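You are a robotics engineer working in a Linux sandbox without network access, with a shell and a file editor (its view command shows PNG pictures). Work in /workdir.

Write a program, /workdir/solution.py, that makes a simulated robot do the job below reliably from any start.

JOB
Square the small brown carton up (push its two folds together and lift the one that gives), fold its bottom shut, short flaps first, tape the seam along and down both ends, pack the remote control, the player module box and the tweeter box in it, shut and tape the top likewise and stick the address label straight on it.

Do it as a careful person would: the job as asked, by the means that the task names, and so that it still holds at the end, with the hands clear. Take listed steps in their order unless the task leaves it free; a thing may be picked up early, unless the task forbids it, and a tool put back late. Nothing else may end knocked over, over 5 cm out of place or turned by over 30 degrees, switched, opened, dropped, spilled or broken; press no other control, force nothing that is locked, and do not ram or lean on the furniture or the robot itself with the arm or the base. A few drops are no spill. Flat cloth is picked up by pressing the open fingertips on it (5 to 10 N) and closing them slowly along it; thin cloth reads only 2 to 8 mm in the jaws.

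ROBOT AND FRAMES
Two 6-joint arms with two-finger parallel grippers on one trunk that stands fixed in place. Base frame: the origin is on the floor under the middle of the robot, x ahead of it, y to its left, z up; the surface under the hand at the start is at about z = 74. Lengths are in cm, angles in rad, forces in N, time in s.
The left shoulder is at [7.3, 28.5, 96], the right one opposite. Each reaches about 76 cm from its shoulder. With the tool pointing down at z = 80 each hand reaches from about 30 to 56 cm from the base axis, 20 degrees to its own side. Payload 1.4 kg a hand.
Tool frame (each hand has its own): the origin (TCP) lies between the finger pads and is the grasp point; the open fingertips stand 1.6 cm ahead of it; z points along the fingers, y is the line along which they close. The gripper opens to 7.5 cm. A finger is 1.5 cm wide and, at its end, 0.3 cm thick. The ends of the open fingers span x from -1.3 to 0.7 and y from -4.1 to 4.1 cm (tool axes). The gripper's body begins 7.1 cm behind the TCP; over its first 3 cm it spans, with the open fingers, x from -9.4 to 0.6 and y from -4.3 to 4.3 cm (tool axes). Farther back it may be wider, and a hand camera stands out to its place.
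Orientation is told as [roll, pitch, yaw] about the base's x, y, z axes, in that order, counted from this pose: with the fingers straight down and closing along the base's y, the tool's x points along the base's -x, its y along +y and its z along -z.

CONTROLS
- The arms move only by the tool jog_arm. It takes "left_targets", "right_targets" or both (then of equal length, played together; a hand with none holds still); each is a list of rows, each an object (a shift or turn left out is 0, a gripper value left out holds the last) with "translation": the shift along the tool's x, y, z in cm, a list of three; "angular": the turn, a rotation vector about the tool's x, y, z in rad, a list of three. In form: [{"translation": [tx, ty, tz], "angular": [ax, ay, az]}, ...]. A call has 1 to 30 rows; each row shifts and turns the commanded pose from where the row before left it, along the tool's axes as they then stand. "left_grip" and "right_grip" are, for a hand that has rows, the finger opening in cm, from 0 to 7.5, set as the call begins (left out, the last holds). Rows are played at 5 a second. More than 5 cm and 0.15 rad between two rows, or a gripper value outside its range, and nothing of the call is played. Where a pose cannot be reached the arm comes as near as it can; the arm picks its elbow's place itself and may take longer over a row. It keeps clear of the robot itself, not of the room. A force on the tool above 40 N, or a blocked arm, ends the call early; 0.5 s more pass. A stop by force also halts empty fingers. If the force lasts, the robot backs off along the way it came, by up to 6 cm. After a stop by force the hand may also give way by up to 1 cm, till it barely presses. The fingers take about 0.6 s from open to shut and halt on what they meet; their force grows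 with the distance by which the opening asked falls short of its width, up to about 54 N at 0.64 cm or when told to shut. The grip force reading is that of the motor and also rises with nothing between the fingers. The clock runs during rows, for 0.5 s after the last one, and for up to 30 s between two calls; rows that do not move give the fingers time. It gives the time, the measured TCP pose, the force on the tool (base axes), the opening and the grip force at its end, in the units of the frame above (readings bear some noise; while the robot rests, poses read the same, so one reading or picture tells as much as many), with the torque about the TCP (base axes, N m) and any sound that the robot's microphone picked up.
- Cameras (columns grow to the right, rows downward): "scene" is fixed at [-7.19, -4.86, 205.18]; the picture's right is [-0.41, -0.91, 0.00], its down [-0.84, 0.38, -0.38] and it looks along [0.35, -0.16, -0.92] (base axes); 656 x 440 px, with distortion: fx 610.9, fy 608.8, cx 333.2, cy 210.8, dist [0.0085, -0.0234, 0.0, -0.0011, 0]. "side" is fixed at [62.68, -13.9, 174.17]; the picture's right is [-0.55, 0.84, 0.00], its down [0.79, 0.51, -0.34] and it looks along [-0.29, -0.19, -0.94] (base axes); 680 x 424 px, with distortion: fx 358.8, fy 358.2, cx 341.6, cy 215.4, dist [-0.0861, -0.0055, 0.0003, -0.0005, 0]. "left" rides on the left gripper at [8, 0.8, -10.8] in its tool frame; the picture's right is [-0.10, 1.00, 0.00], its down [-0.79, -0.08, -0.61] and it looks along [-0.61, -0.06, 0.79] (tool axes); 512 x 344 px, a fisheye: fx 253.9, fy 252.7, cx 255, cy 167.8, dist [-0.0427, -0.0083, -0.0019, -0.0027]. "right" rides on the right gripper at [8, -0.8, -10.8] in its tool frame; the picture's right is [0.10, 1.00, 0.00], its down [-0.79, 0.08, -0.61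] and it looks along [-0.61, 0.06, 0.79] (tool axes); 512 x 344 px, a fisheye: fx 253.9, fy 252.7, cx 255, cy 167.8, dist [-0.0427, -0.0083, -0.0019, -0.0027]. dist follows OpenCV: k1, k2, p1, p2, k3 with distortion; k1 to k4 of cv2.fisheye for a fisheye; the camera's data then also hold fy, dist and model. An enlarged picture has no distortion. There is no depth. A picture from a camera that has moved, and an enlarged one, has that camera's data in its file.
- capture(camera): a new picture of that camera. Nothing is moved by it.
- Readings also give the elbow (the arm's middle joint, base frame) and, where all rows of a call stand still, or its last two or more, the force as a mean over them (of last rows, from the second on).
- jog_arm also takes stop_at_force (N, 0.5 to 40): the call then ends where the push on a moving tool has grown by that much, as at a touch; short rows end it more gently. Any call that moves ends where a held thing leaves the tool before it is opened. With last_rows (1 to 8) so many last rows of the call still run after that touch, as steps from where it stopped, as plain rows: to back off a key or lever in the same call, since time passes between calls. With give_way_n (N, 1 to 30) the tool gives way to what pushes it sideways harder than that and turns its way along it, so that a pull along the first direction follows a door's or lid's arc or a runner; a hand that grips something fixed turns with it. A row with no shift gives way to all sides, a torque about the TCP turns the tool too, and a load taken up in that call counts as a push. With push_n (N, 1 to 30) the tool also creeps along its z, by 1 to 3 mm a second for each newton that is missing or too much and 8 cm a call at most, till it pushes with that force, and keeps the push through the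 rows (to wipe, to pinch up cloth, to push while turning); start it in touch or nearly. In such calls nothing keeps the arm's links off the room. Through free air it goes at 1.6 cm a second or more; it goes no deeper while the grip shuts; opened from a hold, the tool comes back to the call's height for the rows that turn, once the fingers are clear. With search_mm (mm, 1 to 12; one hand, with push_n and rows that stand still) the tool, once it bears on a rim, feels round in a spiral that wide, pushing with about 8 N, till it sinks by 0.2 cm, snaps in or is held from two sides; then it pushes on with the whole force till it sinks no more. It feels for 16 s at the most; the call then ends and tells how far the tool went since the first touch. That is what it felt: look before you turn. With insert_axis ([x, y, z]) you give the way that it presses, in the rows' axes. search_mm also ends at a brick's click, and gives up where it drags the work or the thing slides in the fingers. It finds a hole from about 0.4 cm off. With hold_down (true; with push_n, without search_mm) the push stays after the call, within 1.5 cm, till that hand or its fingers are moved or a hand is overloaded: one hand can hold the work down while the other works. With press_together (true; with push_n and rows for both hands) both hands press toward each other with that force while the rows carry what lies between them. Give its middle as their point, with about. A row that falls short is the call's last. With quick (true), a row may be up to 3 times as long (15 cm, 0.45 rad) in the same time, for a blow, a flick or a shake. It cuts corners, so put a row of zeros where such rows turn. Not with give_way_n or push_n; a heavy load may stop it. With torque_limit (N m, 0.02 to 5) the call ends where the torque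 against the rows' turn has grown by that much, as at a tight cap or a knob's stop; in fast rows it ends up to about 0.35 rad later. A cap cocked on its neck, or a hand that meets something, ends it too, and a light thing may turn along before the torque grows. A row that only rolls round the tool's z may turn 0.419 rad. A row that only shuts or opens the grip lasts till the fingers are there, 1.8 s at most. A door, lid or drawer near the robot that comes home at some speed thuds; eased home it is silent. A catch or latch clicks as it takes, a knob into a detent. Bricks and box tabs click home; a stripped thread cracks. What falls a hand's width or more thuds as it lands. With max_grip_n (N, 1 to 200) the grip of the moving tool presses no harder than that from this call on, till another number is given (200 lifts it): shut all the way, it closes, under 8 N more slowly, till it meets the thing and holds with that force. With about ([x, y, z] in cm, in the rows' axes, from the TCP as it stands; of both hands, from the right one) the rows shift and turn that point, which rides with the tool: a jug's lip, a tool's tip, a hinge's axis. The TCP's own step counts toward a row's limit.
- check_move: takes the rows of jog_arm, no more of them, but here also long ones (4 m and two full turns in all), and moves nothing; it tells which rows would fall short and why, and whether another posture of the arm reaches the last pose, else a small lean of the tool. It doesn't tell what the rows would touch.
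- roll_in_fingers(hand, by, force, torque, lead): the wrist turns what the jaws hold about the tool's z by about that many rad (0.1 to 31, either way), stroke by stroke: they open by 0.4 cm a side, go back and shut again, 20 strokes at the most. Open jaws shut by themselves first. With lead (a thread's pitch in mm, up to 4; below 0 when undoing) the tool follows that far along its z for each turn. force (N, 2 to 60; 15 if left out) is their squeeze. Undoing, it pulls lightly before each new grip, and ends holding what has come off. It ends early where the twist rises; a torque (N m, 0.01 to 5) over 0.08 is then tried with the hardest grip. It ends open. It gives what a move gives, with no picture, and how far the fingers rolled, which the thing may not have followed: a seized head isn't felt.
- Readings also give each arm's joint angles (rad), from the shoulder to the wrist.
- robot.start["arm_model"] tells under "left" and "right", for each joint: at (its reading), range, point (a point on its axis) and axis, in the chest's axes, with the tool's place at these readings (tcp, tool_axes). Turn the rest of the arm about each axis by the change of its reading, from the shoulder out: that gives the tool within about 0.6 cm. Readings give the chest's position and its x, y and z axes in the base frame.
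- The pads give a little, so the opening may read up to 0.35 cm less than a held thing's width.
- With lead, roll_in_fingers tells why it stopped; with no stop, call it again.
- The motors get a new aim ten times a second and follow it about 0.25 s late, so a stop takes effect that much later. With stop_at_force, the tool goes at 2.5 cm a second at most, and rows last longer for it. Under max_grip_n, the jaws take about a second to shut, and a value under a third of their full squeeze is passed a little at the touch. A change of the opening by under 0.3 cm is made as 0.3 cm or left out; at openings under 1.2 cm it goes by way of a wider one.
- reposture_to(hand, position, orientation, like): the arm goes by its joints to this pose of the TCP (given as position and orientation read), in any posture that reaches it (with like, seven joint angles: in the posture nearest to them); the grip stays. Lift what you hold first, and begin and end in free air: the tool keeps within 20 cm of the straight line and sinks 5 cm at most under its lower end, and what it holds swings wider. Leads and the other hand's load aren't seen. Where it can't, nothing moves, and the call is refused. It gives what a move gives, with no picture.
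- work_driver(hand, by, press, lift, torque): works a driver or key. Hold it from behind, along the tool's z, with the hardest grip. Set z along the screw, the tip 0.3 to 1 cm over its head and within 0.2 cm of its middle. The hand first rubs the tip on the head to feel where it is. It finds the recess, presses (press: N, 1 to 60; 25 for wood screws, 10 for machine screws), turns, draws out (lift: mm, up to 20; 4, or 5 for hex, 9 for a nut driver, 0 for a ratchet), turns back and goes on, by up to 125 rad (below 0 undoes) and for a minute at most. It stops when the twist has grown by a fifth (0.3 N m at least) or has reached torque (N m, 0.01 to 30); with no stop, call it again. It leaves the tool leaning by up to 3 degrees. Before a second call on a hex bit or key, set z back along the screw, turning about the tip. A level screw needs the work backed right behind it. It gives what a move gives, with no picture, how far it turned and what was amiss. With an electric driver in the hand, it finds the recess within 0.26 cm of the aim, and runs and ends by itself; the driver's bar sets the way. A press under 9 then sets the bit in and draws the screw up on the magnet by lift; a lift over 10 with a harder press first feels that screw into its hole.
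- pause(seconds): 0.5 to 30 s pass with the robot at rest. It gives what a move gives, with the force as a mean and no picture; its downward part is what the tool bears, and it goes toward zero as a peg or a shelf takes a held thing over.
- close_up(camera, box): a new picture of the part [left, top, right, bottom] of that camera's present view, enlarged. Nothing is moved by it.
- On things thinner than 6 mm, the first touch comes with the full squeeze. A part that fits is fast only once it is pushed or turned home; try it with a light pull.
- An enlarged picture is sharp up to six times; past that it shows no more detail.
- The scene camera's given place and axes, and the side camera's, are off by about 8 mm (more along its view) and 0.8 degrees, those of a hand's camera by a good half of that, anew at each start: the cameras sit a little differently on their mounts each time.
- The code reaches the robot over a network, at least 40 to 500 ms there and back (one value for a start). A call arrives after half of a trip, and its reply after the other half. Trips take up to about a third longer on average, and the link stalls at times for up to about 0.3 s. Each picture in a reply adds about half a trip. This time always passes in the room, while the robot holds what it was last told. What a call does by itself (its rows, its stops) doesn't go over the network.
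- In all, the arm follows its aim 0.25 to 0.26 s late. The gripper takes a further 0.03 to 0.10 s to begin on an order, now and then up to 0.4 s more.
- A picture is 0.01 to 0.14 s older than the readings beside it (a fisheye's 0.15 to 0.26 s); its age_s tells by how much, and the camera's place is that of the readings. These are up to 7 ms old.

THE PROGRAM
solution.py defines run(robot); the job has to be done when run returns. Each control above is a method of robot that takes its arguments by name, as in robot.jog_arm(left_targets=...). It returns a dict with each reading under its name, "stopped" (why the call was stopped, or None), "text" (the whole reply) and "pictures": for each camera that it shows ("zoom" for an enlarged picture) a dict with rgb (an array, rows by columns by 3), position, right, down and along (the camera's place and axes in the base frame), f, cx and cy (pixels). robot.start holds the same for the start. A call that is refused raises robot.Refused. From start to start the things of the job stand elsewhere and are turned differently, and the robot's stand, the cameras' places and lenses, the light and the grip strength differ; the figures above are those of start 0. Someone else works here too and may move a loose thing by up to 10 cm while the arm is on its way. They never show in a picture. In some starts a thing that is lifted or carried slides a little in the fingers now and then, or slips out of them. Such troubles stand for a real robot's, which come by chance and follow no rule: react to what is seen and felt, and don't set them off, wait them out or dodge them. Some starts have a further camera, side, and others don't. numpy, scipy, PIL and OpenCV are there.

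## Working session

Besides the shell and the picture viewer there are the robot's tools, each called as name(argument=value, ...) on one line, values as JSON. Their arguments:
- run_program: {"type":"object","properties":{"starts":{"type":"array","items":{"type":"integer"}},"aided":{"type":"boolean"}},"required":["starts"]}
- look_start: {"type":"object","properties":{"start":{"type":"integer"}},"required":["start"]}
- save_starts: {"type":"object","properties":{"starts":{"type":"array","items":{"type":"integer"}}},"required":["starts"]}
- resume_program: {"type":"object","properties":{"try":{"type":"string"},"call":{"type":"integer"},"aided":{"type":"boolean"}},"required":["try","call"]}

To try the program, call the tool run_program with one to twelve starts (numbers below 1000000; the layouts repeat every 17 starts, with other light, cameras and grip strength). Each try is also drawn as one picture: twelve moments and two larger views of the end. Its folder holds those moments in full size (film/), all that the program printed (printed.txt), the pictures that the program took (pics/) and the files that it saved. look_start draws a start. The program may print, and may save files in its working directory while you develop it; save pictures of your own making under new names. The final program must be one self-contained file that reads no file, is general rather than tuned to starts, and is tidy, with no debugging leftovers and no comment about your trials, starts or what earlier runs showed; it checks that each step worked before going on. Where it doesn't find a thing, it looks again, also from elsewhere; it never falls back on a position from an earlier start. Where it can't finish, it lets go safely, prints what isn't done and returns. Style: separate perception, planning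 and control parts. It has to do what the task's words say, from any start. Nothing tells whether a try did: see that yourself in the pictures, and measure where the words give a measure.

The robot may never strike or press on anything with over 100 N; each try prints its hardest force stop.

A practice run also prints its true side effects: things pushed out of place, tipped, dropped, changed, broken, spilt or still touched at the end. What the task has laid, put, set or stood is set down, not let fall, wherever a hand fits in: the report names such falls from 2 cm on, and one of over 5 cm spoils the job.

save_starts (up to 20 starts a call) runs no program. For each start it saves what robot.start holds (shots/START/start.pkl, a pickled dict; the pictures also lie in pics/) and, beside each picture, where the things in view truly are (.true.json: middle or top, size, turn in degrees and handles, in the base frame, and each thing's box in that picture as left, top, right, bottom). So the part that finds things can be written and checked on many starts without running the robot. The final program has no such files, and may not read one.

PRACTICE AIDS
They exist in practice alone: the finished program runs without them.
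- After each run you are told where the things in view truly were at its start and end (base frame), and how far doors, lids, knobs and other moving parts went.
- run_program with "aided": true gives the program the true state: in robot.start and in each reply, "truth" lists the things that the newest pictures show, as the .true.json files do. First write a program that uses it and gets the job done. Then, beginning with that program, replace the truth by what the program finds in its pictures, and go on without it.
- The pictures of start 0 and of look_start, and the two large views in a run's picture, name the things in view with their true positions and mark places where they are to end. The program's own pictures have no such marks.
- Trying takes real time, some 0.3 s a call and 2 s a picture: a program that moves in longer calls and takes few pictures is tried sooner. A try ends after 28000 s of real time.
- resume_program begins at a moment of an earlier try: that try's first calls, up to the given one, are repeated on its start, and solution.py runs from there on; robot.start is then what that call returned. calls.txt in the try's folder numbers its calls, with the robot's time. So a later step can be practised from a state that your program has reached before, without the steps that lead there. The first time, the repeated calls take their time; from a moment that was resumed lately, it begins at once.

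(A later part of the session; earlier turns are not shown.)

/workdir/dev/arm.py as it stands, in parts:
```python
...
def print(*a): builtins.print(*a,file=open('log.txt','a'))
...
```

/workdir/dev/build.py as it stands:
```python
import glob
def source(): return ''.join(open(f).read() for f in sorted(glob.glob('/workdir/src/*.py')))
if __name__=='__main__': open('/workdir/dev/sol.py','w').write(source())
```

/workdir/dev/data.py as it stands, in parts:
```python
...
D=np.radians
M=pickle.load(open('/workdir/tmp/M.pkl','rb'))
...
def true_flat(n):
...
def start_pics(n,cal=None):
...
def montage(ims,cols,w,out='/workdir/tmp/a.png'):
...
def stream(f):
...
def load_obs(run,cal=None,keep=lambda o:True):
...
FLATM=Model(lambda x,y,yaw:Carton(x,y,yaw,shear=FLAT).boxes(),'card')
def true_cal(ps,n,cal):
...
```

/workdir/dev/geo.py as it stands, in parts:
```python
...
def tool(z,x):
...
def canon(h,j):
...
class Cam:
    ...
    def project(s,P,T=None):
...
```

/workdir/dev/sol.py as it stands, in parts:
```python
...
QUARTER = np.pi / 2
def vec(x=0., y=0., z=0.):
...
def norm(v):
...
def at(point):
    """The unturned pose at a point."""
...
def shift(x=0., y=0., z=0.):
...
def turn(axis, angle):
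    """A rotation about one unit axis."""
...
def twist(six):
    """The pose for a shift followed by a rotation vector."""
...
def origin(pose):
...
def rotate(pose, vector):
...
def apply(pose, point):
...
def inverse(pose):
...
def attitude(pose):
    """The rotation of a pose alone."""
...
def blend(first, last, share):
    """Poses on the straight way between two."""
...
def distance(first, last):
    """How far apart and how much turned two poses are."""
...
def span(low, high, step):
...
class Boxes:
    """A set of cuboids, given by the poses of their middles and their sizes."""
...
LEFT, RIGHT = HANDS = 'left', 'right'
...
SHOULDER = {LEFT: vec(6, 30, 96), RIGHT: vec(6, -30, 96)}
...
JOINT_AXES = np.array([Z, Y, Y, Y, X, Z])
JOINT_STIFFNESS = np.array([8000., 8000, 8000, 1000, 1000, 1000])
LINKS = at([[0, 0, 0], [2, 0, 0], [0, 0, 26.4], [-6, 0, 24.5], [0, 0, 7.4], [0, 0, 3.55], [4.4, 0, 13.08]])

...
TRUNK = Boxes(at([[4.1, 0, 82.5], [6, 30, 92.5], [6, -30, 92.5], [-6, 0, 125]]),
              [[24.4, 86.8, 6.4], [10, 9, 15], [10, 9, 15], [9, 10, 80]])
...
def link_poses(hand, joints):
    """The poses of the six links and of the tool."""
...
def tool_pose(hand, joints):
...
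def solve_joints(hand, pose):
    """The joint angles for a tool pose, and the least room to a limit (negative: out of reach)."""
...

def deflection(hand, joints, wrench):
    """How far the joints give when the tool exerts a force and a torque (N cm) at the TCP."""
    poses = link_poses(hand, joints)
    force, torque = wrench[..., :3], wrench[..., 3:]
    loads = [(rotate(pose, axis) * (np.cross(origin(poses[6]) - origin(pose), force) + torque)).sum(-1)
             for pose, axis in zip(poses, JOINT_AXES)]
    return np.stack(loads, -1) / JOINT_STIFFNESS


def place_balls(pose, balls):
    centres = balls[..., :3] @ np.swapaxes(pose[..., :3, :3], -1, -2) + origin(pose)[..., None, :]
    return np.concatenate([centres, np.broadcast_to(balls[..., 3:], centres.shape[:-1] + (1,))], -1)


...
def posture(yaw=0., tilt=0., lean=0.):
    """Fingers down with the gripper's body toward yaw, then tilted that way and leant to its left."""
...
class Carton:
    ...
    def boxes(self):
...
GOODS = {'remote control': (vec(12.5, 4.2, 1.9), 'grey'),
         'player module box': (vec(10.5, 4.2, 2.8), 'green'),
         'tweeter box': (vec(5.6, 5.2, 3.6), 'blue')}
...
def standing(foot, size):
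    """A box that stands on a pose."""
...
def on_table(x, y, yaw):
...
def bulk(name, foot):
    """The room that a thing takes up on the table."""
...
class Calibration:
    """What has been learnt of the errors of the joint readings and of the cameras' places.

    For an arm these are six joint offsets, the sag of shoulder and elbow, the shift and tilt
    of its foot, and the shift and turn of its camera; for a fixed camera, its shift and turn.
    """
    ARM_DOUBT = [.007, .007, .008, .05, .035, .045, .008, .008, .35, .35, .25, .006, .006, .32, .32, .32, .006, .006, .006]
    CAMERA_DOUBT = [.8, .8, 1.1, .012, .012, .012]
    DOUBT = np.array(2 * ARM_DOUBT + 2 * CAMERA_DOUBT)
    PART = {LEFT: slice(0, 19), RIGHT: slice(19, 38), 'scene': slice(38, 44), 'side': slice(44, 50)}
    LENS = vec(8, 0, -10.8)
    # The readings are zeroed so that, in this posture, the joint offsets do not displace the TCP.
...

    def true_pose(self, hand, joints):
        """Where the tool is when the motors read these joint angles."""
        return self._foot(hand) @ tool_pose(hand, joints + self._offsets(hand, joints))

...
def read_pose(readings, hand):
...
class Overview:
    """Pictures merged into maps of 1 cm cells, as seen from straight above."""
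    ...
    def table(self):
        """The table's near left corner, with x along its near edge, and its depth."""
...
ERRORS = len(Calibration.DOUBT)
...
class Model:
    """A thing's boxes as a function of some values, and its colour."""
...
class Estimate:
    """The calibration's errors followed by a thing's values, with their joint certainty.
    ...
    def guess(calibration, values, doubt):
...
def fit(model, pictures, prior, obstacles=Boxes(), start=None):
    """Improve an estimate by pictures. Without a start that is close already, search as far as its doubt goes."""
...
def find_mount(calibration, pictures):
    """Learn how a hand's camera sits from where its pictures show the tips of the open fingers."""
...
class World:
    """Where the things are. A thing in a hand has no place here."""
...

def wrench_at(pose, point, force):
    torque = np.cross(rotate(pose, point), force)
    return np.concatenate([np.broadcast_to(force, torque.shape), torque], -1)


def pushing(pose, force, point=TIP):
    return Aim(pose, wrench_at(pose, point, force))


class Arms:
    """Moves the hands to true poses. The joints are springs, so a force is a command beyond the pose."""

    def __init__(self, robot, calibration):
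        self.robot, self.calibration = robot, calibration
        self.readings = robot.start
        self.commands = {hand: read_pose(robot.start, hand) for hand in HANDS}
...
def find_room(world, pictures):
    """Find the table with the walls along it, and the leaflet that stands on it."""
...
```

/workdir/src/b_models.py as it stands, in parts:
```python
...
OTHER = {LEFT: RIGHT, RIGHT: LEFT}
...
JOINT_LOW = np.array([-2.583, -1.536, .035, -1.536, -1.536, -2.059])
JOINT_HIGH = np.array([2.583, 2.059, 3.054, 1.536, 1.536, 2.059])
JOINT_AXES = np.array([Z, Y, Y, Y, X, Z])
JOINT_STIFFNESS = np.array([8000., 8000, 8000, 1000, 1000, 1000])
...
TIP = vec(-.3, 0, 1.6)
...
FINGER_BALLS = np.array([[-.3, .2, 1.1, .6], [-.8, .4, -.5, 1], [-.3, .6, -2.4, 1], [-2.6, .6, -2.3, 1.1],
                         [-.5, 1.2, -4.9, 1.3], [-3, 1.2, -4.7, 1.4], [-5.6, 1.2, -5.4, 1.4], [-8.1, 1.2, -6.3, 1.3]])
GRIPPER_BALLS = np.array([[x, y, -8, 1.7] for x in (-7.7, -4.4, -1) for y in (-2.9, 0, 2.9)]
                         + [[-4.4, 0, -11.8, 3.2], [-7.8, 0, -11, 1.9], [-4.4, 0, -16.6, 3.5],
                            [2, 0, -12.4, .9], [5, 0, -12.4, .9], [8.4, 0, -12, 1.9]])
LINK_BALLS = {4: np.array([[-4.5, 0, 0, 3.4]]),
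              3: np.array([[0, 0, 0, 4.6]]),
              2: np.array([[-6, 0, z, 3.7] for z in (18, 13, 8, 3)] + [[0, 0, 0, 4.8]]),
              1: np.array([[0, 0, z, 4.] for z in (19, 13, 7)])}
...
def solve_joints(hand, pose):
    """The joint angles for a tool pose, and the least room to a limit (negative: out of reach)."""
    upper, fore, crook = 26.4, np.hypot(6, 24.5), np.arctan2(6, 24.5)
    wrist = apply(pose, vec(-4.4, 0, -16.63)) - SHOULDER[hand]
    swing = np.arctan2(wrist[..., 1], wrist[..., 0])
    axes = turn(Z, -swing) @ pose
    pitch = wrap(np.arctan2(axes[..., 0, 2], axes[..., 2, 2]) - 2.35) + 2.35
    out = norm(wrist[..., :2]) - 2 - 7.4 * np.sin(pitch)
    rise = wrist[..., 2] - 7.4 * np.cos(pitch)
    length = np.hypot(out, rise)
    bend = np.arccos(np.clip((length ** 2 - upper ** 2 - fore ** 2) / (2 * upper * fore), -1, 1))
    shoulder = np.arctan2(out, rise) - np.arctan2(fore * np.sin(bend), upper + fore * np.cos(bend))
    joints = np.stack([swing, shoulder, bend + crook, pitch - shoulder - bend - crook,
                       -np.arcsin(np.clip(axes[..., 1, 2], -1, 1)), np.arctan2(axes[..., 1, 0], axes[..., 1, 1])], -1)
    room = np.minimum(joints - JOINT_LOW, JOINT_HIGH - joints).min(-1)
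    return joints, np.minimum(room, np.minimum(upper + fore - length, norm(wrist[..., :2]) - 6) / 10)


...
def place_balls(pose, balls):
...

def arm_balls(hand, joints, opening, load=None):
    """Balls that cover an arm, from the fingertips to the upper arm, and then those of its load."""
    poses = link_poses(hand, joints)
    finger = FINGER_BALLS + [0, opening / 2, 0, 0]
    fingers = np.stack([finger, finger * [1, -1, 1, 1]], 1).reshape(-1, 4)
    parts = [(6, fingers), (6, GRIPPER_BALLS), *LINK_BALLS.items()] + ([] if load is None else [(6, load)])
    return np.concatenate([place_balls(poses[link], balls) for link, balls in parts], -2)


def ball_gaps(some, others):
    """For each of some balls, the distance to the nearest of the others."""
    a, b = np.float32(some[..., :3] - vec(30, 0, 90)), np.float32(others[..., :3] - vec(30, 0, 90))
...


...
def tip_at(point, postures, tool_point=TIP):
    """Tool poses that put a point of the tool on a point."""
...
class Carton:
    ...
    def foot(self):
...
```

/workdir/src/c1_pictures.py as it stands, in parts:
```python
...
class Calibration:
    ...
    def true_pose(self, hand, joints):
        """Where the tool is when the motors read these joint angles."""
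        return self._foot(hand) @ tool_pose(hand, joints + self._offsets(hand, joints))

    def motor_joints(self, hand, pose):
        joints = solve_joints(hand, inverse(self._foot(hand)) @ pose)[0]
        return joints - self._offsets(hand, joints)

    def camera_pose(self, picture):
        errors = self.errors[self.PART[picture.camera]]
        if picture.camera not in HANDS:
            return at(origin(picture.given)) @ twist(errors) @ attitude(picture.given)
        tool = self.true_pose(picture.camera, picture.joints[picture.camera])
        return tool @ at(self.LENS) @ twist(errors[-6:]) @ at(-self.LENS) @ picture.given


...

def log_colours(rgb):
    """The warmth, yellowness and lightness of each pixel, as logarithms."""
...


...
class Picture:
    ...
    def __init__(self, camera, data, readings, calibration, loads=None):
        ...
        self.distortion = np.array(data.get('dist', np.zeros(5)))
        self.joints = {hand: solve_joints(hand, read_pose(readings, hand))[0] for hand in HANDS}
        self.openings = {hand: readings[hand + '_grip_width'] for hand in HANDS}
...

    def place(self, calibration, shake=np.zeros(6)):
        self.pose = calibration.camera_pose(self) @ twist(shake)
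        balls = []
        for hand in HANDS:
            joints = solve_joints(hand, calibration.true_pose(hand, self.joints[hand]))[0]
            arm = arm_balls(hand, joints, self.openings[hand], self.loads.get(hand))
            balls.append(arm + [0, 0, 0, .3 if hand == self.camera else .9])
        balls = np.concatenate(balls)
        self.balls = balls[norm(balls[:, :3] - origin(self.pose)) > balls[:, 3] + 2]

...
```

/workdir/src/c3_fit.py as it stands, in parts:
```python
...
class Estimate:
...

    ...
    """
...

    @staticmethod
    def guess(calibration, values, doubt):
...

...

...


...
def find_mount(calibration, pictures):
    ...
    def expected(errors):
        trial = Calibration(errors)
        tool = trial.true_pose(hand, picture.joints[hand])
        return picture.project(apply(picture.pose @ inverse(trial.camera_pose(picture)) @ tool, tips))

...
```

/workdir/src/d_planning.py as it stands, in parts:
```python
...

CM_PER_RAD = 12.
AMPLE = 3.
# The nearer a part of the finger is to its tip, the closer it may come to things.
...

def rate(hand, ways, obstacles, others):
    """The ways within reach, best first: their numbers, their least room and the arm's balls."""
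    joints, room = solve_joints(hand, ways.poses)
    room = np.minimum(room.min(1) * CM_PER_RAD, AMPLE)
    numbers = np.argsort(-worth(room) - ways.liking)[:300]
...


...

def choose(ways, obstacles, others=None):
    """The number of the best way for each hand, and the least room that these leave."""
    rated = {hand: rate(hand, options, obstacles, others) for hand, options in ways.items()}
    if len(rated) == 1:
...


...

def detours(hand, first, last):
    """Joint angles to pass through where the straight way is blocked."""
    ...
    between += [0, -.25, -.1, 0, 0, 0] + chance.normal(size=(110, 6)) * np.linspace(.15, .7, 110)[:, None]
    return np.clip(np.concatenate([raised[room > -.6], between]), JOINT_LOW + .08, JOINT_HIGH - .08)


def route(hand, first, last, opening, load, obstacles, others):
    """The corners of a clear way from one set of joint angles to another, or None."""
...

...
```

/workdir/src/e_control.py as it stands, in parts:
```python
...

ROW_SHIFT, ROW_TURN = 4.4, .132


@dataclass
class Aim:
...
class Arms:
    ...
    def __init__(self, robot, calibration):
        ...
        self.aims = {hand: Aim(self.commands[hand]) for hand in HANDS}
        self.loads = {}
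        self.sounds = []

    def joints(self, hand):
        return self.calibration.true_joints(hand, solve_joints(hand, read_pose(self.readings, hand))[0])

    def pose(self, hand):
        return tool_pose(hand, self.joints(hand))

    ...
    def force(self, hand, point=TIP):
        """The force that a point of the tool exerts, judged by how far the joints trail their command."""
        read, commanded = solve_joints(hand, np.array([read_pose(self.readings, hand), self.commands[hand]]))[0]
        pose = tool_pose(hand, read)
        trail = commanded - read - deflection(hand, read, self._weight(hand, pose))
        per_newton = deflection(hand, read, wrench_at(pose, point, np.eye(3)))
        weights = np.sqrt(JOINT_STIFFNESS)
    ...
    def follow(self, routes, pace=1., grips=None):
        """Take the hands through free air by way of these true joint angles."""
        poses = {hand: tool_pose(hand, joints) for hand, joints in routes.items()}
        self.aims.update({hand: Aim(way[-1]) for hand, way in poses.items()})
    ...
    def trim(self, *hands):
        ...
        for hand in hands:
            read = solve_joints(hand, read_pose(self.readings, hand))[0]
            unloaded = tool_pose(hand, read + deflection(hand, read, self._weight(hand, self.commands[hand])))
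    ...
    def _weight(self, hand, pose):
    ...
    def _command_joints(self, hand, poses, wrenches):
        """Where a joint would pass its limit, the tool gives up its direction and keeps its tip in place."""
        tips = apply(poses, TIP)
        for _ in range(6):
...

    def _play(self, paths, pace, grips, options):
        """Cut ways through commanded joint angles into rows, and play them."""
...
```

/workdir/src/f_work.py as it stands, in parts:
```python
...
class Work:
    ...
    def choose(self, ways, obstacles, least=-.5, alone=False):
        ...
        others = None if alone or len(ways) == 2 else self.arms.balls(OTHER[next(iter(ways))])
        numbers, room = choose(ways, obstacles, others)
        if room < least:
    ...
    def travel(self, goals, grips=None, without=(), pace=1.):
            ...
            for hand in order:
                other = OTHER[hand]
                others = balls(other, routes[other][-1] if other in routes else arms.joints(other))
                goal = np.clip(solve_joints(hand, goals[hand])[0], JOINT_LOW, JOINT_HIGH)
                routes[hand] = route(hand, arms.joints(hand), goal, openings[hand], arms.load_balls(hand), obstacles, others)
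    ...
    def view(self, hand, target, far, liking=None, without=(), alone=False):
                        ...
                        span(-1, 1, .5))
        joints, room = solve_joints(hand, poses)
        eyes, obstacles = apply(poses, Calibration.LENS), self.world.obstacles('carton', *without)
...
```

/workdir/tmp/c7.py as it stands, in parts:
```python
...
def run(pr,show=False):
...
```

```bash
cd /workdir; python3 - <<'E'
import sys; sys.path.insert(0,'/workdir/tmp')
from c7 import *
import c7
b={**base,'base':[.3]*3,'tilt':[.006]*2,'wsag':[.02]*3,'off':[.007]*3+[.08,.04,.05]}
print(run(b,True))
for name,ch in [('notilt',dict(tilt=[1e-5]*2)),('gain',dict(gain=[.005]*6)),('lash',dict(lash=[.002]*6)),('nosag',dict(sag=[1e-5]*2))]: print(name,*run({**b,**ch}))
for x,z in((30,85),(40,85),(35,95),(45,95)):
    c7.HOME=solve_joints(RIGHT,shift(x,-30,z)@posture())[0]; print(x,z,c7.HOME,*run(b))
E
```

```text
0 l [-0.4 -0.   0.1 -2.2 -1.8  3.6] [ 0.2 -0.1] [ 0.1  0.2 -0.2] [-0.3 -0.2] [0.3 0.9 0.4] 0.9
0 r [ 0.5 -0.  -0.1  0.7  1.7  2.5] [0.3 0.1] [-0.2 -0.1  0.1] [-0.1 -0.4] [0.8 0.9 0.2] 0.3
7 l [-0.4  0.   0.4  1.8 -0.7  2.4] [ 0.6 -0. ] [ 0.2 -0.  -0.2] [-0.1 -0.2] [0.7 0.7 0.2] 1.3
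7 r [-0.2 -0.1 -0.3 11.1 -1.4 -1.4] [1.3 0.3] [-0.7  0.1  0.3] [ 0.3 -0.2] [0.7 0.4 0.1] 3.1
2 l [-0.4  0.5  0.1  1.  -1.5  1.1] [0.1 0.1] [-0.1  0.1  0.1] [ 0.1 -1. ] [ 0.7  0.9 -0.9] 1.1
2 r [-0.4 -0.   0.2 -1.1 -1.6  0.9] [0.5 0. ] [-0.3 -0.   0.1] [ 0.1 -0.8] [0.8 1.  0.5] 0.4
49 l [ 0.   0.1 -0.   0.4  1.1  1.8] [0.3 0.1] [ 0.2 -0.1  0. ] [ 0.  -0.4] [ 0.4  0.8 -0.8] 0.6
49 r [-0.4 -0.1  0.1 -4.9 -0.3 -0.3] [-0.1  0.1] [-0.2  0.1  0.2] [-0.1 -0.3] [ 0.9 -0.2  0.9] 0.3
23 l [ 0.4  0.3  0.5 -1.1  1.3 -1.4] [-0.1 -0.4] [-0.1 -0.3  0.3] [ 0.9 -0.8] [ 0.4  0.7 -0.4] 3.7
23 r [ 0.   0.2  0.4  1.4  1.4 -1.4] [ 0.2 -0.2] [-0.1 -0.2  0. ] [ 0.4 -0.8] [ 0.3  0.2 -0.1] 0.8
33 l [ 0.5  0.3  0.2  3.8  2.4 -1.9] [ 0.5 -0.1] [ 0.2 -0.2  0.4] [-0.1 -0.3] [0.5 0.7 0.5] 1.2
33 r [-0.   0.2  0.4  1.6  0.8  1.4] [ 0.4 -0. ] [-0.2 -0.2  0.1] [ 0.2 -0.7] [ 0.9  0.8 -0.1] 0.5
(np.float64(726.5), np.float64(1.25))
notilt 818.7 1.86
gain 737.8 1.04
lash 739.8 1.03
nosag 740.3 1.52
30 85 [ 0.    0.18  2.17  0.79 -0.    0.  ] 724.6 1.25
40 85 [ 0.    0.52  1.69  0.93 -0.    0.  ] 725.1 1.25
35 95 [ 0.    0.24  1.67  1.23 -0.    0.  ] 726.4 1.25
45 95 [ 0.    0.66  1.06  1.42 -0.    0.  ] 727.4 1.26
```

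```bash
cd /workdir; python3 - <<'E'
p='/workdir/src/c1_pictures.py'; s=open(p).read()
i=s.index("    For an arm these"); j=s.index("    def true_pose")
s=s[:i]+'''    For an arm these are six joint offsets, its sag, the shift and tilt of its foot,
    and the shift and turn of its camera; for a fixed camera, its shift and turn.
    """
    ARM_DOUBT = [.007, .006, .007, .07, .04, .045, .4, .3, .3, .25, .004, .004, .32, .32, .32, .006, .006, .006]
    CAMERA_DOUBT = [.8, .8, 1.1, .012, .012, .012]
    DOUBT = np.array(2 * ARM_DOUBT + 2 * CAMERA_DOUBT)
    PART = {LEFT: slice(0, 18), RIGHT: slice(18, 36), 'scene': slice(36, 42), 'side': slice(42, 48)}
    LENS = vec(8, 0, -10.8)
    # The readings are zeroed so that, in this posture, the joint offsets do not displace the TCP.
    ZEROED = np.array([0, .3, 1.9, np.pi - 2.2, 0, 0])

    def __init__(self, errors=None):
        self.errors = np.zeros(len(self.DOUBT)) if errors is None else errors
        self.certainty = np.diag(self.DOUBT ** -2)
        self.table_colours = {}

    def _offsets(self, hand, joints):
        errors = self.errors[self.PART[hand]]
        weight = wrench_at(tool_pose(hand, joints), HAND_BALANCE, -HAND_WEIGHT * Z)
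        return errors[:6] + (1 + errors[6]) * FLEX * deflection(hand, joints, weight)

    def _foot(self, hand):
        read, true = origin(tool_pose(hand, np.array([self.ZEROED, self.ZEROED + self._offsets(hand, self.ZEROED)])))
        return at(read) @ twist(np.r_[self.errors[self.PART[hand]][7:12], 0]) @ at(-true)

'''+s[j:]
open(p,'w').write(s)
p='/workdir/src/b_models.py'; s=open(p).read()
s=s.replace("LINKS = at(","# The links bend too, unseen by the motors, by this share of what the joints give.\nFLEX = .18\nHAND_WEIGHT, HAND_BALANCE = 6.5, vec(-3, 0, -9)\nLINKS = at(")
i=s.index("def deflection"); j=s.index("def place_balls")
s=s[:i]+'''def wrench_at(pose, point, force):
    """The force and the torque (N cm) about the TCP for a force at a point of the tool."""
    torque = np.cross(rotate(pose, point), force)
    return np.concatenate([np.broadcast_to(force, torque.shape), torque], -1)


def deflection(hand, joints, wrench):
    """How far the joints give when the tool exerts a wrench."""
    poses = np.stack(link_poses(hand, joints), -3)
    force, torque = wrench[..., None, :3], wrench[..., None, 3:]
    moments = np.cross(origin(poses[..., 6:, :, :]) - origin(poses[..., :6, :, :]), force) + torque
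    return (rotate(poses[..., :6, :, :], JOINT_AXES) * moments).sum(-1) / JOINT_STIFFNESS


'''+s[j:]
open(p,'w').write(s)
p='/workdir/src/e_control.py'; s=open(p).read()
i=s.index("def wrench_at"); j=s.index("def pushing"); s=s[:i]+s[j:]
open(p,'w').write(s)
E
python3 dev/build.py; cat > tmp/c3.py <<'E'
import sys; sys.path.insert(0,'/workdir/dev')
from data import *
import sol
OB={n:load_obs(f'046_start{n}')[0] for n in (0,7,2,49,23,33)}
def go(show=False):
  EE=[];CE=[]
  for n,ps in OB.items():
    cal=Calibration(); T=true_flat(n); tv=np.array([T.x,T.y,T.yaw]); t0=time.time()
    for h in HANDS: find_mount(cal,[p for p in ps if p.camera==h][:6])
    use=[p for p in ps if p.zoomed][-2:]+[p for p in ps if p.camera in HANDS][2:12]
    prior=e=Estimate.guess(cal,tv+[1.5,-1,.08],[2,2,.1]); S=[]
    for p in use:
        f=fit(FLATM,[p],e); S.append(f'{f.support:.1f}')
        if f.support>.4: e=f
    e=fit(FLATM,use,prior,start=e.mean); cal.errors=e.mean[:ERRORS]; cal.certainty=np.eye(ERRORS)*1e8; E=[]; t1=time.time()
    for g,p in zip(GOODS,[p for p in ps if p.camera==LEFT][-3:]):
        t=p.truth[g]; v=np.r_[t['centre'],D(t['yaw'])]; f=fit(Model(lambda x,y,z,a:Boxes(shift(x,y,z)@turn(Z,a),t['size']),GOODS[g][1]),[p],Estimate.guess(cal,v,[1,1,.01,.1])); E.append((f.values-v)[:2]); S.append(f'g{f.support:.1f}')
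    EE+=E; CE.append((e.values-tv)*[1,1,57])
    if show: print(n,*S,'err',CE[-1],*E,(e.mean[[3,21]]*57).round(1),round(t1-t0,1))
  return 'carton',np.mean(CE,0),np.std(CE,0),'goods',np.mean(EE,0),np.std(EE,0)
print(*go(True))
d0=Calibration.DOUBT.copy()
for nm,ch in(('notilt',{10:1e-4,11:1e-4}),('bigtilt',{10:.01,11:.01})):
    d=d0.copy()
    for i,v in ch.items(): d[i]=d[i+18]=v
    Calibration.DOUBT=d; print(nm,*go())
E
python3 tmp/c3.py
```

```text
0 0.8 0.8 0.7 0.7 0.7 0.6 0.7 0.6 0.7 0.6 0.6 0.6 g0.4 g0.8 g0.8 err [-0.03 -0.05  0.52] [-0.03  0.6 ] [0.22 0.23] [-0.73 -0.95] [-3.1  0.2] 1.4
7 0.6 0.8 0.6 0.7 0.8 0.7 0.7 0.7 0.7 0.6 0.7 0.7 g0.7 g0.9 g0.9 err [ 0.32 -0.43  0.34] [ 0.52 -0.15] [0.33 0.08] [ 0.29 -0.15] [1.6 9.7] 1.4
2 0.8 0.8 0.8 0.7 0.8 0.7 0.7 0.7 0.6 0.7 0.7 0.7 g0.5 g0.8 g0.9 err [-0.05 -0.09  0.08] [-0.16 -0.23] [-0.28  0.11] [-0.26 -0.26] [ 1.  -1.7] 1.4
49 0.5 0.8 0.7 0.7 0.8 0.7 0.7 0.7 0.8 0.7 0.7 0.7 g0.6 g0.9 g0.9 err [-0.14 -0.21  0.58] [ 0.11 -0.25] [-0.07  0.  ] [-0.03 -0.03] [-0.2 -5. ] 1.4
23 0.8 0.8 0.6 0.7 0.8 0.7 0.7 0.7 0.8 0.7 0.8 0.8 g0.4 g0.8 g0.8 err [-0.22 -0.12 -0.88] [-0.6   0.34] [-0.08 -0.26] [-0.29  0.7 ] [-0.8  1.2] 1.4
33 0.7 0.6 0.7 0.8 0.7 0.7 0.7 0.7 0.8 0.7 0.7 0.7 g0.4 g0.9 g0.8 err [-0.27 -0.06  1.05] [-0.04  0.05] [-0.03  0.18] [-0.05  0.14] [3.2 1.4] 1.4
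carton [-0.07 -0.16  0.28] [0.19 0.13 0.59] goods [-0.07  0.01] [0.3  0.36]
notilt carton [-0.06 -0.16  0.27] [0.19 0.12 0.62] goods [-0.07 -0.08] [0.3  0.38]
bigtilt carton [-0.06 -0.14  0.33] [0.19 0.14 0.55] goods [-0.03 -0.05] [0.3  0.33]
```

```bash
cd /workdir; grep -n "def canon" -A6 dev/geo.py; python3 - <<'E'
import sys; sys.path.insert(0,'/workdir/dev')
from data import *
import geo
for n,st,cmd,aims,rd,ld,hs in list(stream('/workdir/runs/046_start7/hist.pkl'))[1:8:2]:
    print(geo.canon(RIGHT,rd['right_joint angles'])-solve_joints(RIGHT,read_pose(rd,RIGHT))[0], rd['right_elbow']-origin(link_poses(RIGHT,solve_joints(RIGHT,read_pose(rd,RIGHT))[0])[2]))
ps,cal=load_obs('046_start7'); e,use=true_cal(ps,7,cal); print(cal._foot(RIGHT)@np.r_[SHOULDER[RIGHT],1])
ims=[]
for p in [p for p in ps if p.camera not in HANDS and not p.zoomed][2:6]:
    im=cv2.resize(p.rgb,None,fx=1.3,fy=1.3)
    for b in p.balls:
        r=(b[3]-.9)*p.focal[0]/norm(b[:3]-origin(p.pose)); cv2.circle(im,tuple(np.int32(p.project(b[:3])*1.3)),int(r*1.3),(0,255,0),1)
    ims.append(im)
montage(ims,2,800)
E
```

```text
36:def canon(h,j):
37-    s=SIGN[h]
38-    return vec(s*j[0],j[1],j[3],j[4],s*(j[5]-np.pi/2),s*j[6])
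39-def uncanon(h,q):
40-    s=SIGN[h]
41-    return [s*q[0],q[1],0,q[2],q[3],s*q[4]+np.pi/2,s*q[5]]
42-class Cam:
[-0.  0. -0.  0. -0. -0.] [ 0.03 -0.02 -0.02]
[-0.  0. -0.  0. -0. -0.] [ 0.04 -0.05 -0.04]
[-0. -0.  0. -0.  0. -0.] [-0.06  0.02 -0.04]
[ 0.  0. -0. -0. -0. -0.] [-0.04  0.01 -0.02]
[  9.88 -30.08  95.34   1.  ]
```

View /workdir/tmp/a.png

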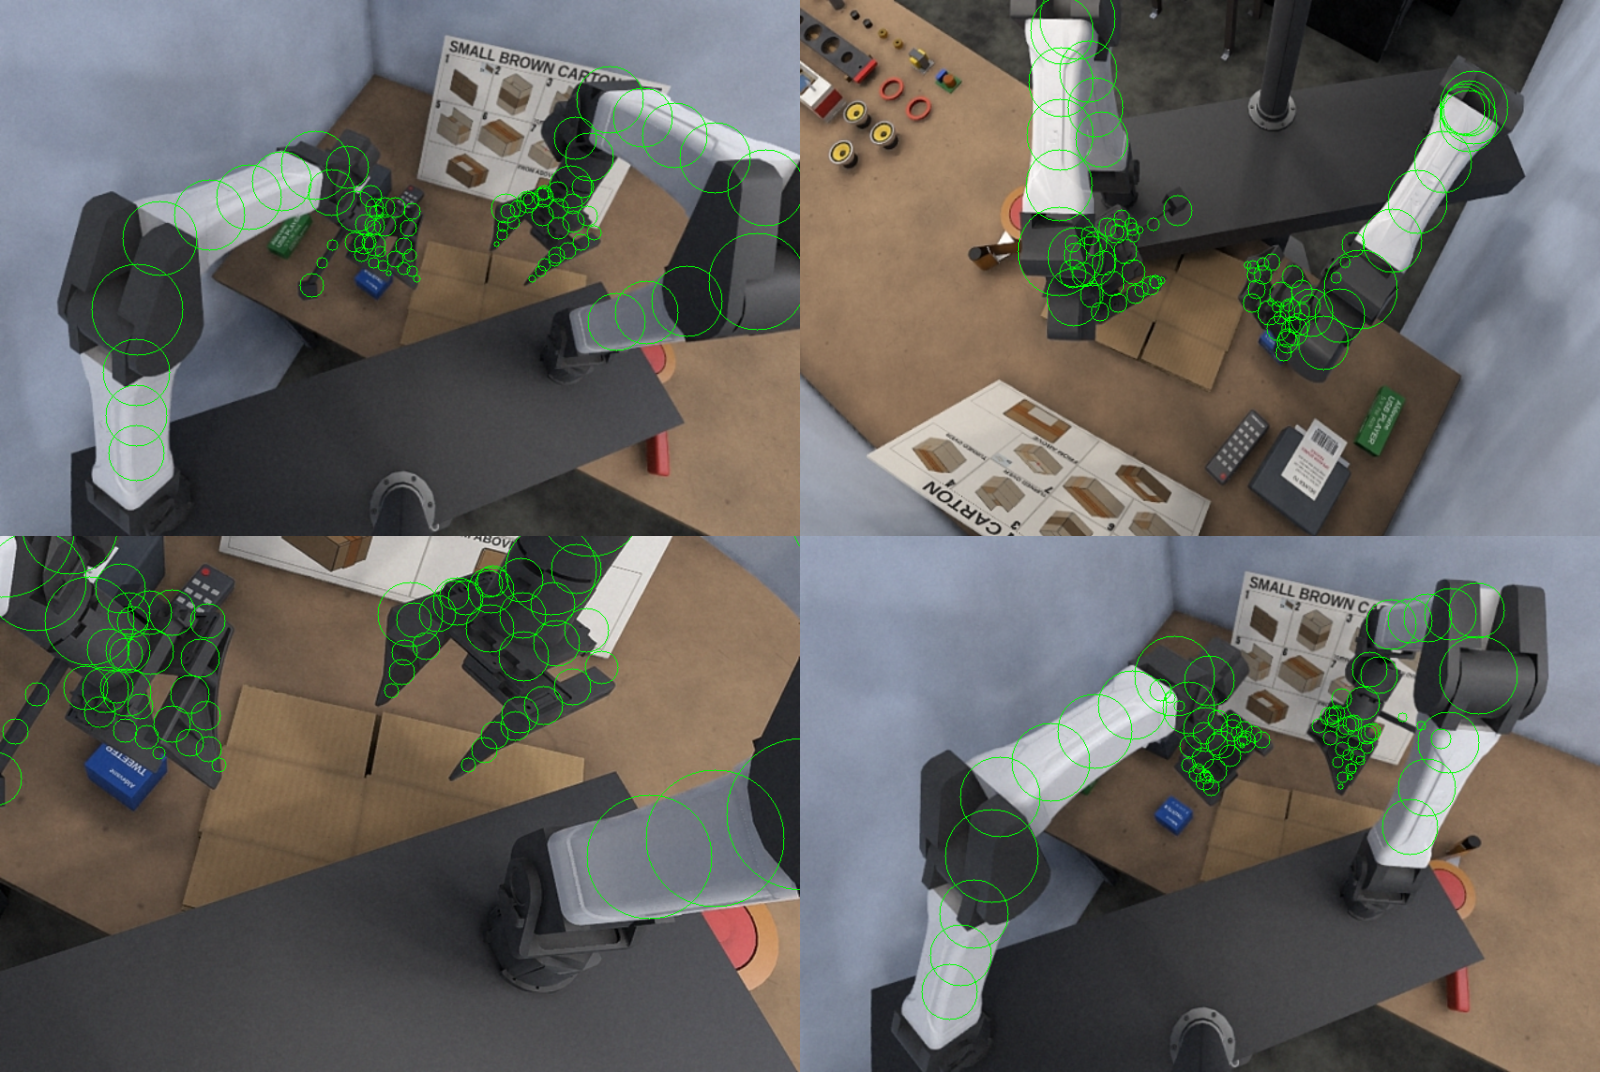

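```bash
cd /workdir
python3 - <<'E'
p='/workdir/src/b_models.py'; s=open(p).read()
s=s.replace('''"""The joint angles for a tool pose, and the least room to a limit (negative: out of reach)."""''','''"""The joint angles for a tool pose, and how far it is within the arm's span."""''')
s=s.replace('''    room = np.minimum(joints - JOINT_LOW, JOINT_HIGH - joints).min(-1)
    return joints, np.minimum(room, np.minimum(upper + fore - length, norm(wrist[..., :2]) - 6) / 10)
''','''    return joints, np.minimum(upper + fore - length, norm(wrist[..., :2]) - 6)
''')
i=s.index("def arm_balls"); j=s.index("def ball_gaps")
s=s[:i]+'''class Arm:
    """An arm as it truly is. Joint angles are those that its motors read.

    Its errors are six joint offsets, its sag, and the shift and tilt of its foot.
    """
    # The readings are zeroed so that, in this posture, the joint offsets do not displace the TCP.
    ZEROED = np.array([0, .3, 1.9, np.pi - 2.2, 0, 0])

    def __init__(self, hand, errors):
        self.hand, self.errors = hand, errors
        read, true = origin(tool_pose(hand, np.array([self.ZEROED, self.ZEROED + self._offsets(self.ZEROED)])))
        self.foot = at(read) @ twist(np.r_[errors[7:12], 0]) @ at(-true)

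    def _offsets(self, joints):
        weight = wrench_at(tool_pose(self.hand, joints), HAND_BALANCE, -HAND_WEIGHT * Z)
        return self.errors[:6] + (1 + self.errors[6]) * FLEX * deflection(self.hand, joints, weight)

    def pose(self, joints):
        return self.foot @ tool_pose(self.hand, joints + self._offsets(joints))

    def solve(self, pose):
        """The joint angles for a tool pose, and the least room to a limit (negative: out of reach)."""
        joints, room = solve_joints(self.hand, inverse(self.foot) @ pose)
        joints = joints - self._offsets(joints)
        return joints, np.minimum(room, CM_PER_RAD * np.minimum(joints - JOINT_LOW, JOINT_HIGH - joints).min(-1))

    def balls(self, joints, opening, load=None):
        """Balls that cover the arm, from the fingertips to the upper arm, and then those of its load."""
        poses = link_poses(self.hand, joints + self._offsets(joints))
        finger = FINGER_BALLS + [0, opening / 2, 0, 0]
        fingers = np.stack([finger, finger * [1, -1, 1, 1]], 1).reshape(-1, 4)
        parts = [(6, fingers), (6, GRIPPER_BALLS), *LINK_BALLS.items()] + ([] if load is None else [(6, load)])
        return np.concatenate([place_balls(self.foot @ poses[link], balls) for link, balls in parts], -2)


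'''+s[j:]
s=s.replace("JOINT_AXES = ","CM_PER_RAD = 12.\nJOINT_AXES = ")
s=s.replace("3: np.array([[0, 0, 0, 4.6]])","3: np.array([[0, 0, 0, 5.]])").replace("[[0, 0, 0, 4.8]]","[[-2, 0, 0, 6.5]]")
open(p,'w').write(s)

p='/workdir/src/c1_pictures.py'; s=open(p).read()
i=s.index("    For an arm these"); j=s.index("    ARM_DOUBT")
s=s[:i]+'''    An arm's own errors are followed by the shift and turn of its camera; a fixed camera has only those.
    """
'''+s[j:]
i=s.index("    # The readings are zeroed"); j=s.index("\n    def __init__(self, errors"); s=s[:i]+s[j:]
i=s.index("    def _offsets"); j=s.index("    def camera_pose")
s=s[:i]+'''    def arm(self, hand):
        return Arm(hand, self.errors[self.PART[hand]])

'''+s[j:]
s=s.replace("self.true_pose(picture.camera, picture.joints[picture.camera])","self.arm(picture.camera).pose(picture.joints[picture.camera])")
i=s.index("        balls = []"); j=s.index("        self.balls = ")
s=s[:i]+'''        balls = np.concatenate([calibration.arm(hand).balls(self.joints[hand], self.openings[hand], self.loads.get(hand))
                                + [0, 0, 0, .3 if hand == self.camera else .9] for hand in HANDS])
'''+s[j:]
s=s.replace("{hand: solve_joints(hand, read_pose(readings, hand))[0] for hand in HANDS}","{hand: read_joints(readings, hand) for hand in HANDS}")
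s=s.replace("def log_colours",'''def read_joints(readings, hand):
    return solve_joints(hand, read_pose(readings, hand))[0]


def log_colours''')
open(p,'w').write(s)
p='/workdir/src/c3_fit.py'; s=open(p).read()
s=s.replace("trial.true_pose(hand, picture.joints[hand])","trial.arm(hand).pose(picture.joints[hand])"); open(p,'w').write(s)

p='/workdir/src/d_planning.py'; s=open(p).read()
s=s.replace("CM_PER_RAD = 12.\n","")
s=s.replace("def rate(hand,","def rate(arm,").replace("joints, room = solve_joints(hand, ways.poses)","joints, room = arm.solve(ways.poses)").replace("room.min(1) * CM_PER_RAD","room.min(1)").replace("arm_balls(hand, ","arm.balls(")
s=s.replace("def choose(ways,","def choose(calibration, ways,").replace("rate(hand, options","rate(calibration.arm(hand), options")
s=s.replace("detours(hand,","detours(arm,").replace("tool_pose(hand, ","arm.pose(").replace("solve_joints(hand, ","arm.solve(").replace("room > -.6","room > -7").replace("def route(hand,","def route(arm,")
open(p,'w').write(s)

p='/workdir/src/f_work.py'; s=open(p).read()
s=s.replace("choose(ways, obstacles, others)","choose(self.calibration, ways, obstacles, others)").replace("arm_balls(hand, ","self.calibration.arm(hand).balls(")
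s=s.replace("other = OTHER[hand]\n","arm, other = self.calibration.arm(hand), OTHER[hand]\n").replace("solve_joints(hand, goals[hand])","arm.solve(goals[hand])").replace("route(hand,","route(arm,").replace("solve_joints(hand, poses)","self.calibration.arm(hand).solve(poses)")
open(p,'w').write(s)

p='/workdir/src/e_control.py'; s=open(p).read()
s=s.replace("ROW_SHIFT, ROW_TURN = 4.4, .132\n","ROW_SHIFT, ROW_TURN = 4.4, .132\n# Friction keeps a joint this far behind its command.\nJOINT_LAG = .004\n")
s=s.replace("        self.loads = {}\n","        self.lags = {hand: np.zeros(6) for hand in HANDS}\n        self.loads = {}\n")
s=s.replace("return self.calibration.true_joints(hand, solve_joints(hand, read_pose(self.readings, hand))[0])","return read_joints(self.readings, hand)")
s=s.replace("return tool_pose(hand, self.joints(hand))","""joints, wrench = self.joints(hand), self.aims[hand].wrench + self._weight(hand, self.aims[hand].pose)
        return self.calibration.arm(hand).pose(joints - FLEX * deflection(hand, joints, wrench))""")
s=s.replace("arm_balls(hand, ","self.calibration.arm(hand).balls(")
i=s.index("        read, commanded = "); j=s.index("        per_newton")
s=s[:i]+'''        read, pose = self.joints(hand), read_pose(self.readings, hand)
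        trail = solve_joints(hand, self.commands[hand])[0] - self._resting_command(hand)
'''+s[j:]
s=s.replace("these true joint angles","these joint angles").replace("poses = {hand: tool_pose(hand, joints) for hand, joints in routes.items()}","poses = {hand: self.calibration.arm(hand).pose(joints) for hand, joints in routes.items()}")
i=s.index("            read = solve_joints(hand, read_pose"); j=s.index("    @staticmethod")
s=s[:i]+'''            resting = tool_pose(hand, self._resting_command(hand))
            apart, turned = distance(self.commands[hand], resting)
            self.commands[hand] = blend(self.commands[hand], resting, .6 if apart < 1 and turned < .05 else 1.)

    def _resting_command(self, hand):
        read = self.joints(hand)
        return read + self.lags[hand] + deflection(hand, read, self._weight(hand, self.aims[hand].pose))

'''+s[j:]
i=s.index("        tips = apply(poses, TIP)"); j=s.index("    def _play")
s=s[:i]+'''        arm, tips = self.calibration.arm(hand), apply(poses, TIP)
        for _ in range(6):
            joints = arm.solve(poses)[0]
            lead = (1 + FLEX) * deflection(hand, joints, wrenches + self._weight(hand, poses))
            commanded = np.clip(joints + lead, JOINT_LOW + [.02, .02, .3, .02, .02, .02], JOINT_HIGH - .02)
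            if np.allclose(commanded, joints + lead):
                break
            poses = tip_at(tips, attitude(arm.pose(commanded - lead)))
        last = solve_joints(hand, self.commands[hand])[0] - self.lags[hand]
        for joints, step in zip(commanded, np.diff(commanded, axis=0, prepend=[last])):
            self.lags[hand] = np.clip(self.lags[hand] + step, -JOINT_LAG, JOINT_LAG)
            joints += self.lags[hand]
        return commanded

'''+s[j:]
open(p,'w').write(s)
E
python3 dev/build.py; time python3 dev/fake.py 0 7; python3 tmp/c3.py | head -7 | cut -c60-
```

```text
-- 0
0 == survey t=0 cpu=1
58 == end t=62 cpu=5
-- 7
0 == survey t=0 cpu=5
57 == end t=56 cpu=9
 g0.8 err [-0.03 -0.05  0.46] [ 0.26 -0.1 ] [0.22 0.22] [-0.72 -0.96] [-3.1  0.2] 1.4
 g0.9 err [ 0.32 -0.43  0.34] [ 0.53 -0.15] [0.33 0.08] [ 0.29 -0.15] [1.6 9.7] 1.3
 g0.9 err [-0.05 -0.09  0.08] [-0.16 -0.23] [-0.28  0.11] [-0.26 -0.26] [ 1.  -1.7] 1.3
9 g0.9 err [-0.14 -0.22  0.64] [ 0.11 -0.26] [-0.07 -0.01] [-0.02 -0.04] [-0.2 -5. ] 1.3
8 g0.8 err [-0.22 -0.12 -0.88] [-0.6   0.34] [-0.08 -0.26] [-0.29  0.7 ] [-0.8  1.2] 1.3
9 g0.8 err [-0.27 -0.06  1.05] [-0.04  0.05] [-0.03  0.18] [-0.05  0.14] [3.2 1.4] 1.4
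.03] [0.31 0.33]
real	0m6.676s
user	0m9.364s
sys	0m0.096s
```

```bash
cd /workdir; cat > tmp/lay3.py <<'E'
import sys; sys.path.insert(0,'/workdir/dev')
from data import *
W={}
for n in range(17):
    w=World(); T=M[n]
    ps=start_pics(n)+start_pics(n+17)+start_pics(n+34); ps=[p for p in ps if p.camera not in HANDS]
    find_room(w,ps)
    if 'carton leaflet' in T: w.places['leaflet']=on_table(*T['carton leaflet']['centre'][:2],D(T['carton leaflet']['yaw']))@shift(y=-9.65)
    w.table,w.depth=Overview(ps,bulk('leaflet',w.places['leaflet'])).table()
    ft=lambda k,a=0:on_table(*T[k]['centre'][:2],D(T[k]['yaw'])+a)
    w.places['tape gun']=ft('red tape gun'); w.places['label']=ft('address label',QUARTER)
    for g in GOODS: w.places[g]=ft(g,QUARTER*(g[0]=='r'))
    w.carton=true_flat(n); W[n]=w
pickle.dump(W,open('/workdir/tmp/worlds.pkl','wb'))
E
python3 tmp/lay3.py; cat >> dev/data.py <<'E'
def plan_view(w,extra=(),title='',k=3):
    im=np.full((120*k,150*k,3),255,np.uint8); px=lambda P:np.int32(np.c_[(55-P[:,1])*k,(92-P[:,0])*k])
    cv2.fillPoly(im,[px(apply(w.table,np.array([[0,0,0],[200,0,0],[200,w.depth,0],[0,w.depth,0]])))],(240,228,210))
    def box(B,col,t=-1):
        for P,s in zip(B.poses,B.sizes):
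            h=cv2.convexHull(px(apply(P,np.array(list(product((-.5,.5),repeat=3)))*s))); cv2.drawContours(im,[h],-1,col,t)
    if w.carton: box(w.carton.boxes(),(205,170,110))
    for nme,p in w.places.items(): box(bulk(nme,p),{'le':(180,180,180),'ta':(220,40,40),'la':(60,60,90),'re':(0,0,0),'pl':(0,160,0),'tw':(0,0,230)}[nme[:2]])
    box(TRUNK,(90,90,90),1)
    for B,col in extra: box(B,col,1)
    cv2.putText(im,str(title),(5,20),0,.6,(0,0,0),2); return im
E
python3 - <<'E'
import sys; sys.path.insert(0,'/workdir/dev')
from data import *
W=pickle.load(open('/workdir/tmp/worlds.pkl','rb'))
F=on_table(37,-22,D(-97))
montage([plan_view(w,[(standing(F@shift(7),vec(34,24,1)),(255,0,255)),(standing(F,vec(20,14,1)),(255,0,255))],n) for n,w in W.items()],5,380)
E
```

```text
Traceback (most recent call last):
  File "/workdir/tmp/lay3.py", line 11, in <module>
    w.places['tape gun']=ft('red tape gun'); w.places['label']=ft('address label',QUARTER)
                         ~~^^^^^^^^^^^^^^^^
  File "/workdir/tmp/lay3.py", line 10, in <lambda>
    ft=lambda k,a=0:on_table(*T[k]['centre'][:2],D(T[k]['yaw'])+a)
                              ~^^^
KeyError: 'red tape gun'
Traceback (most recent call last):
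  File "<stdin>", line 3, in <module>
FileNotFoundError: [Errno 2] No such file or directory: '/workdir/tmp/worlds.pkl'
```

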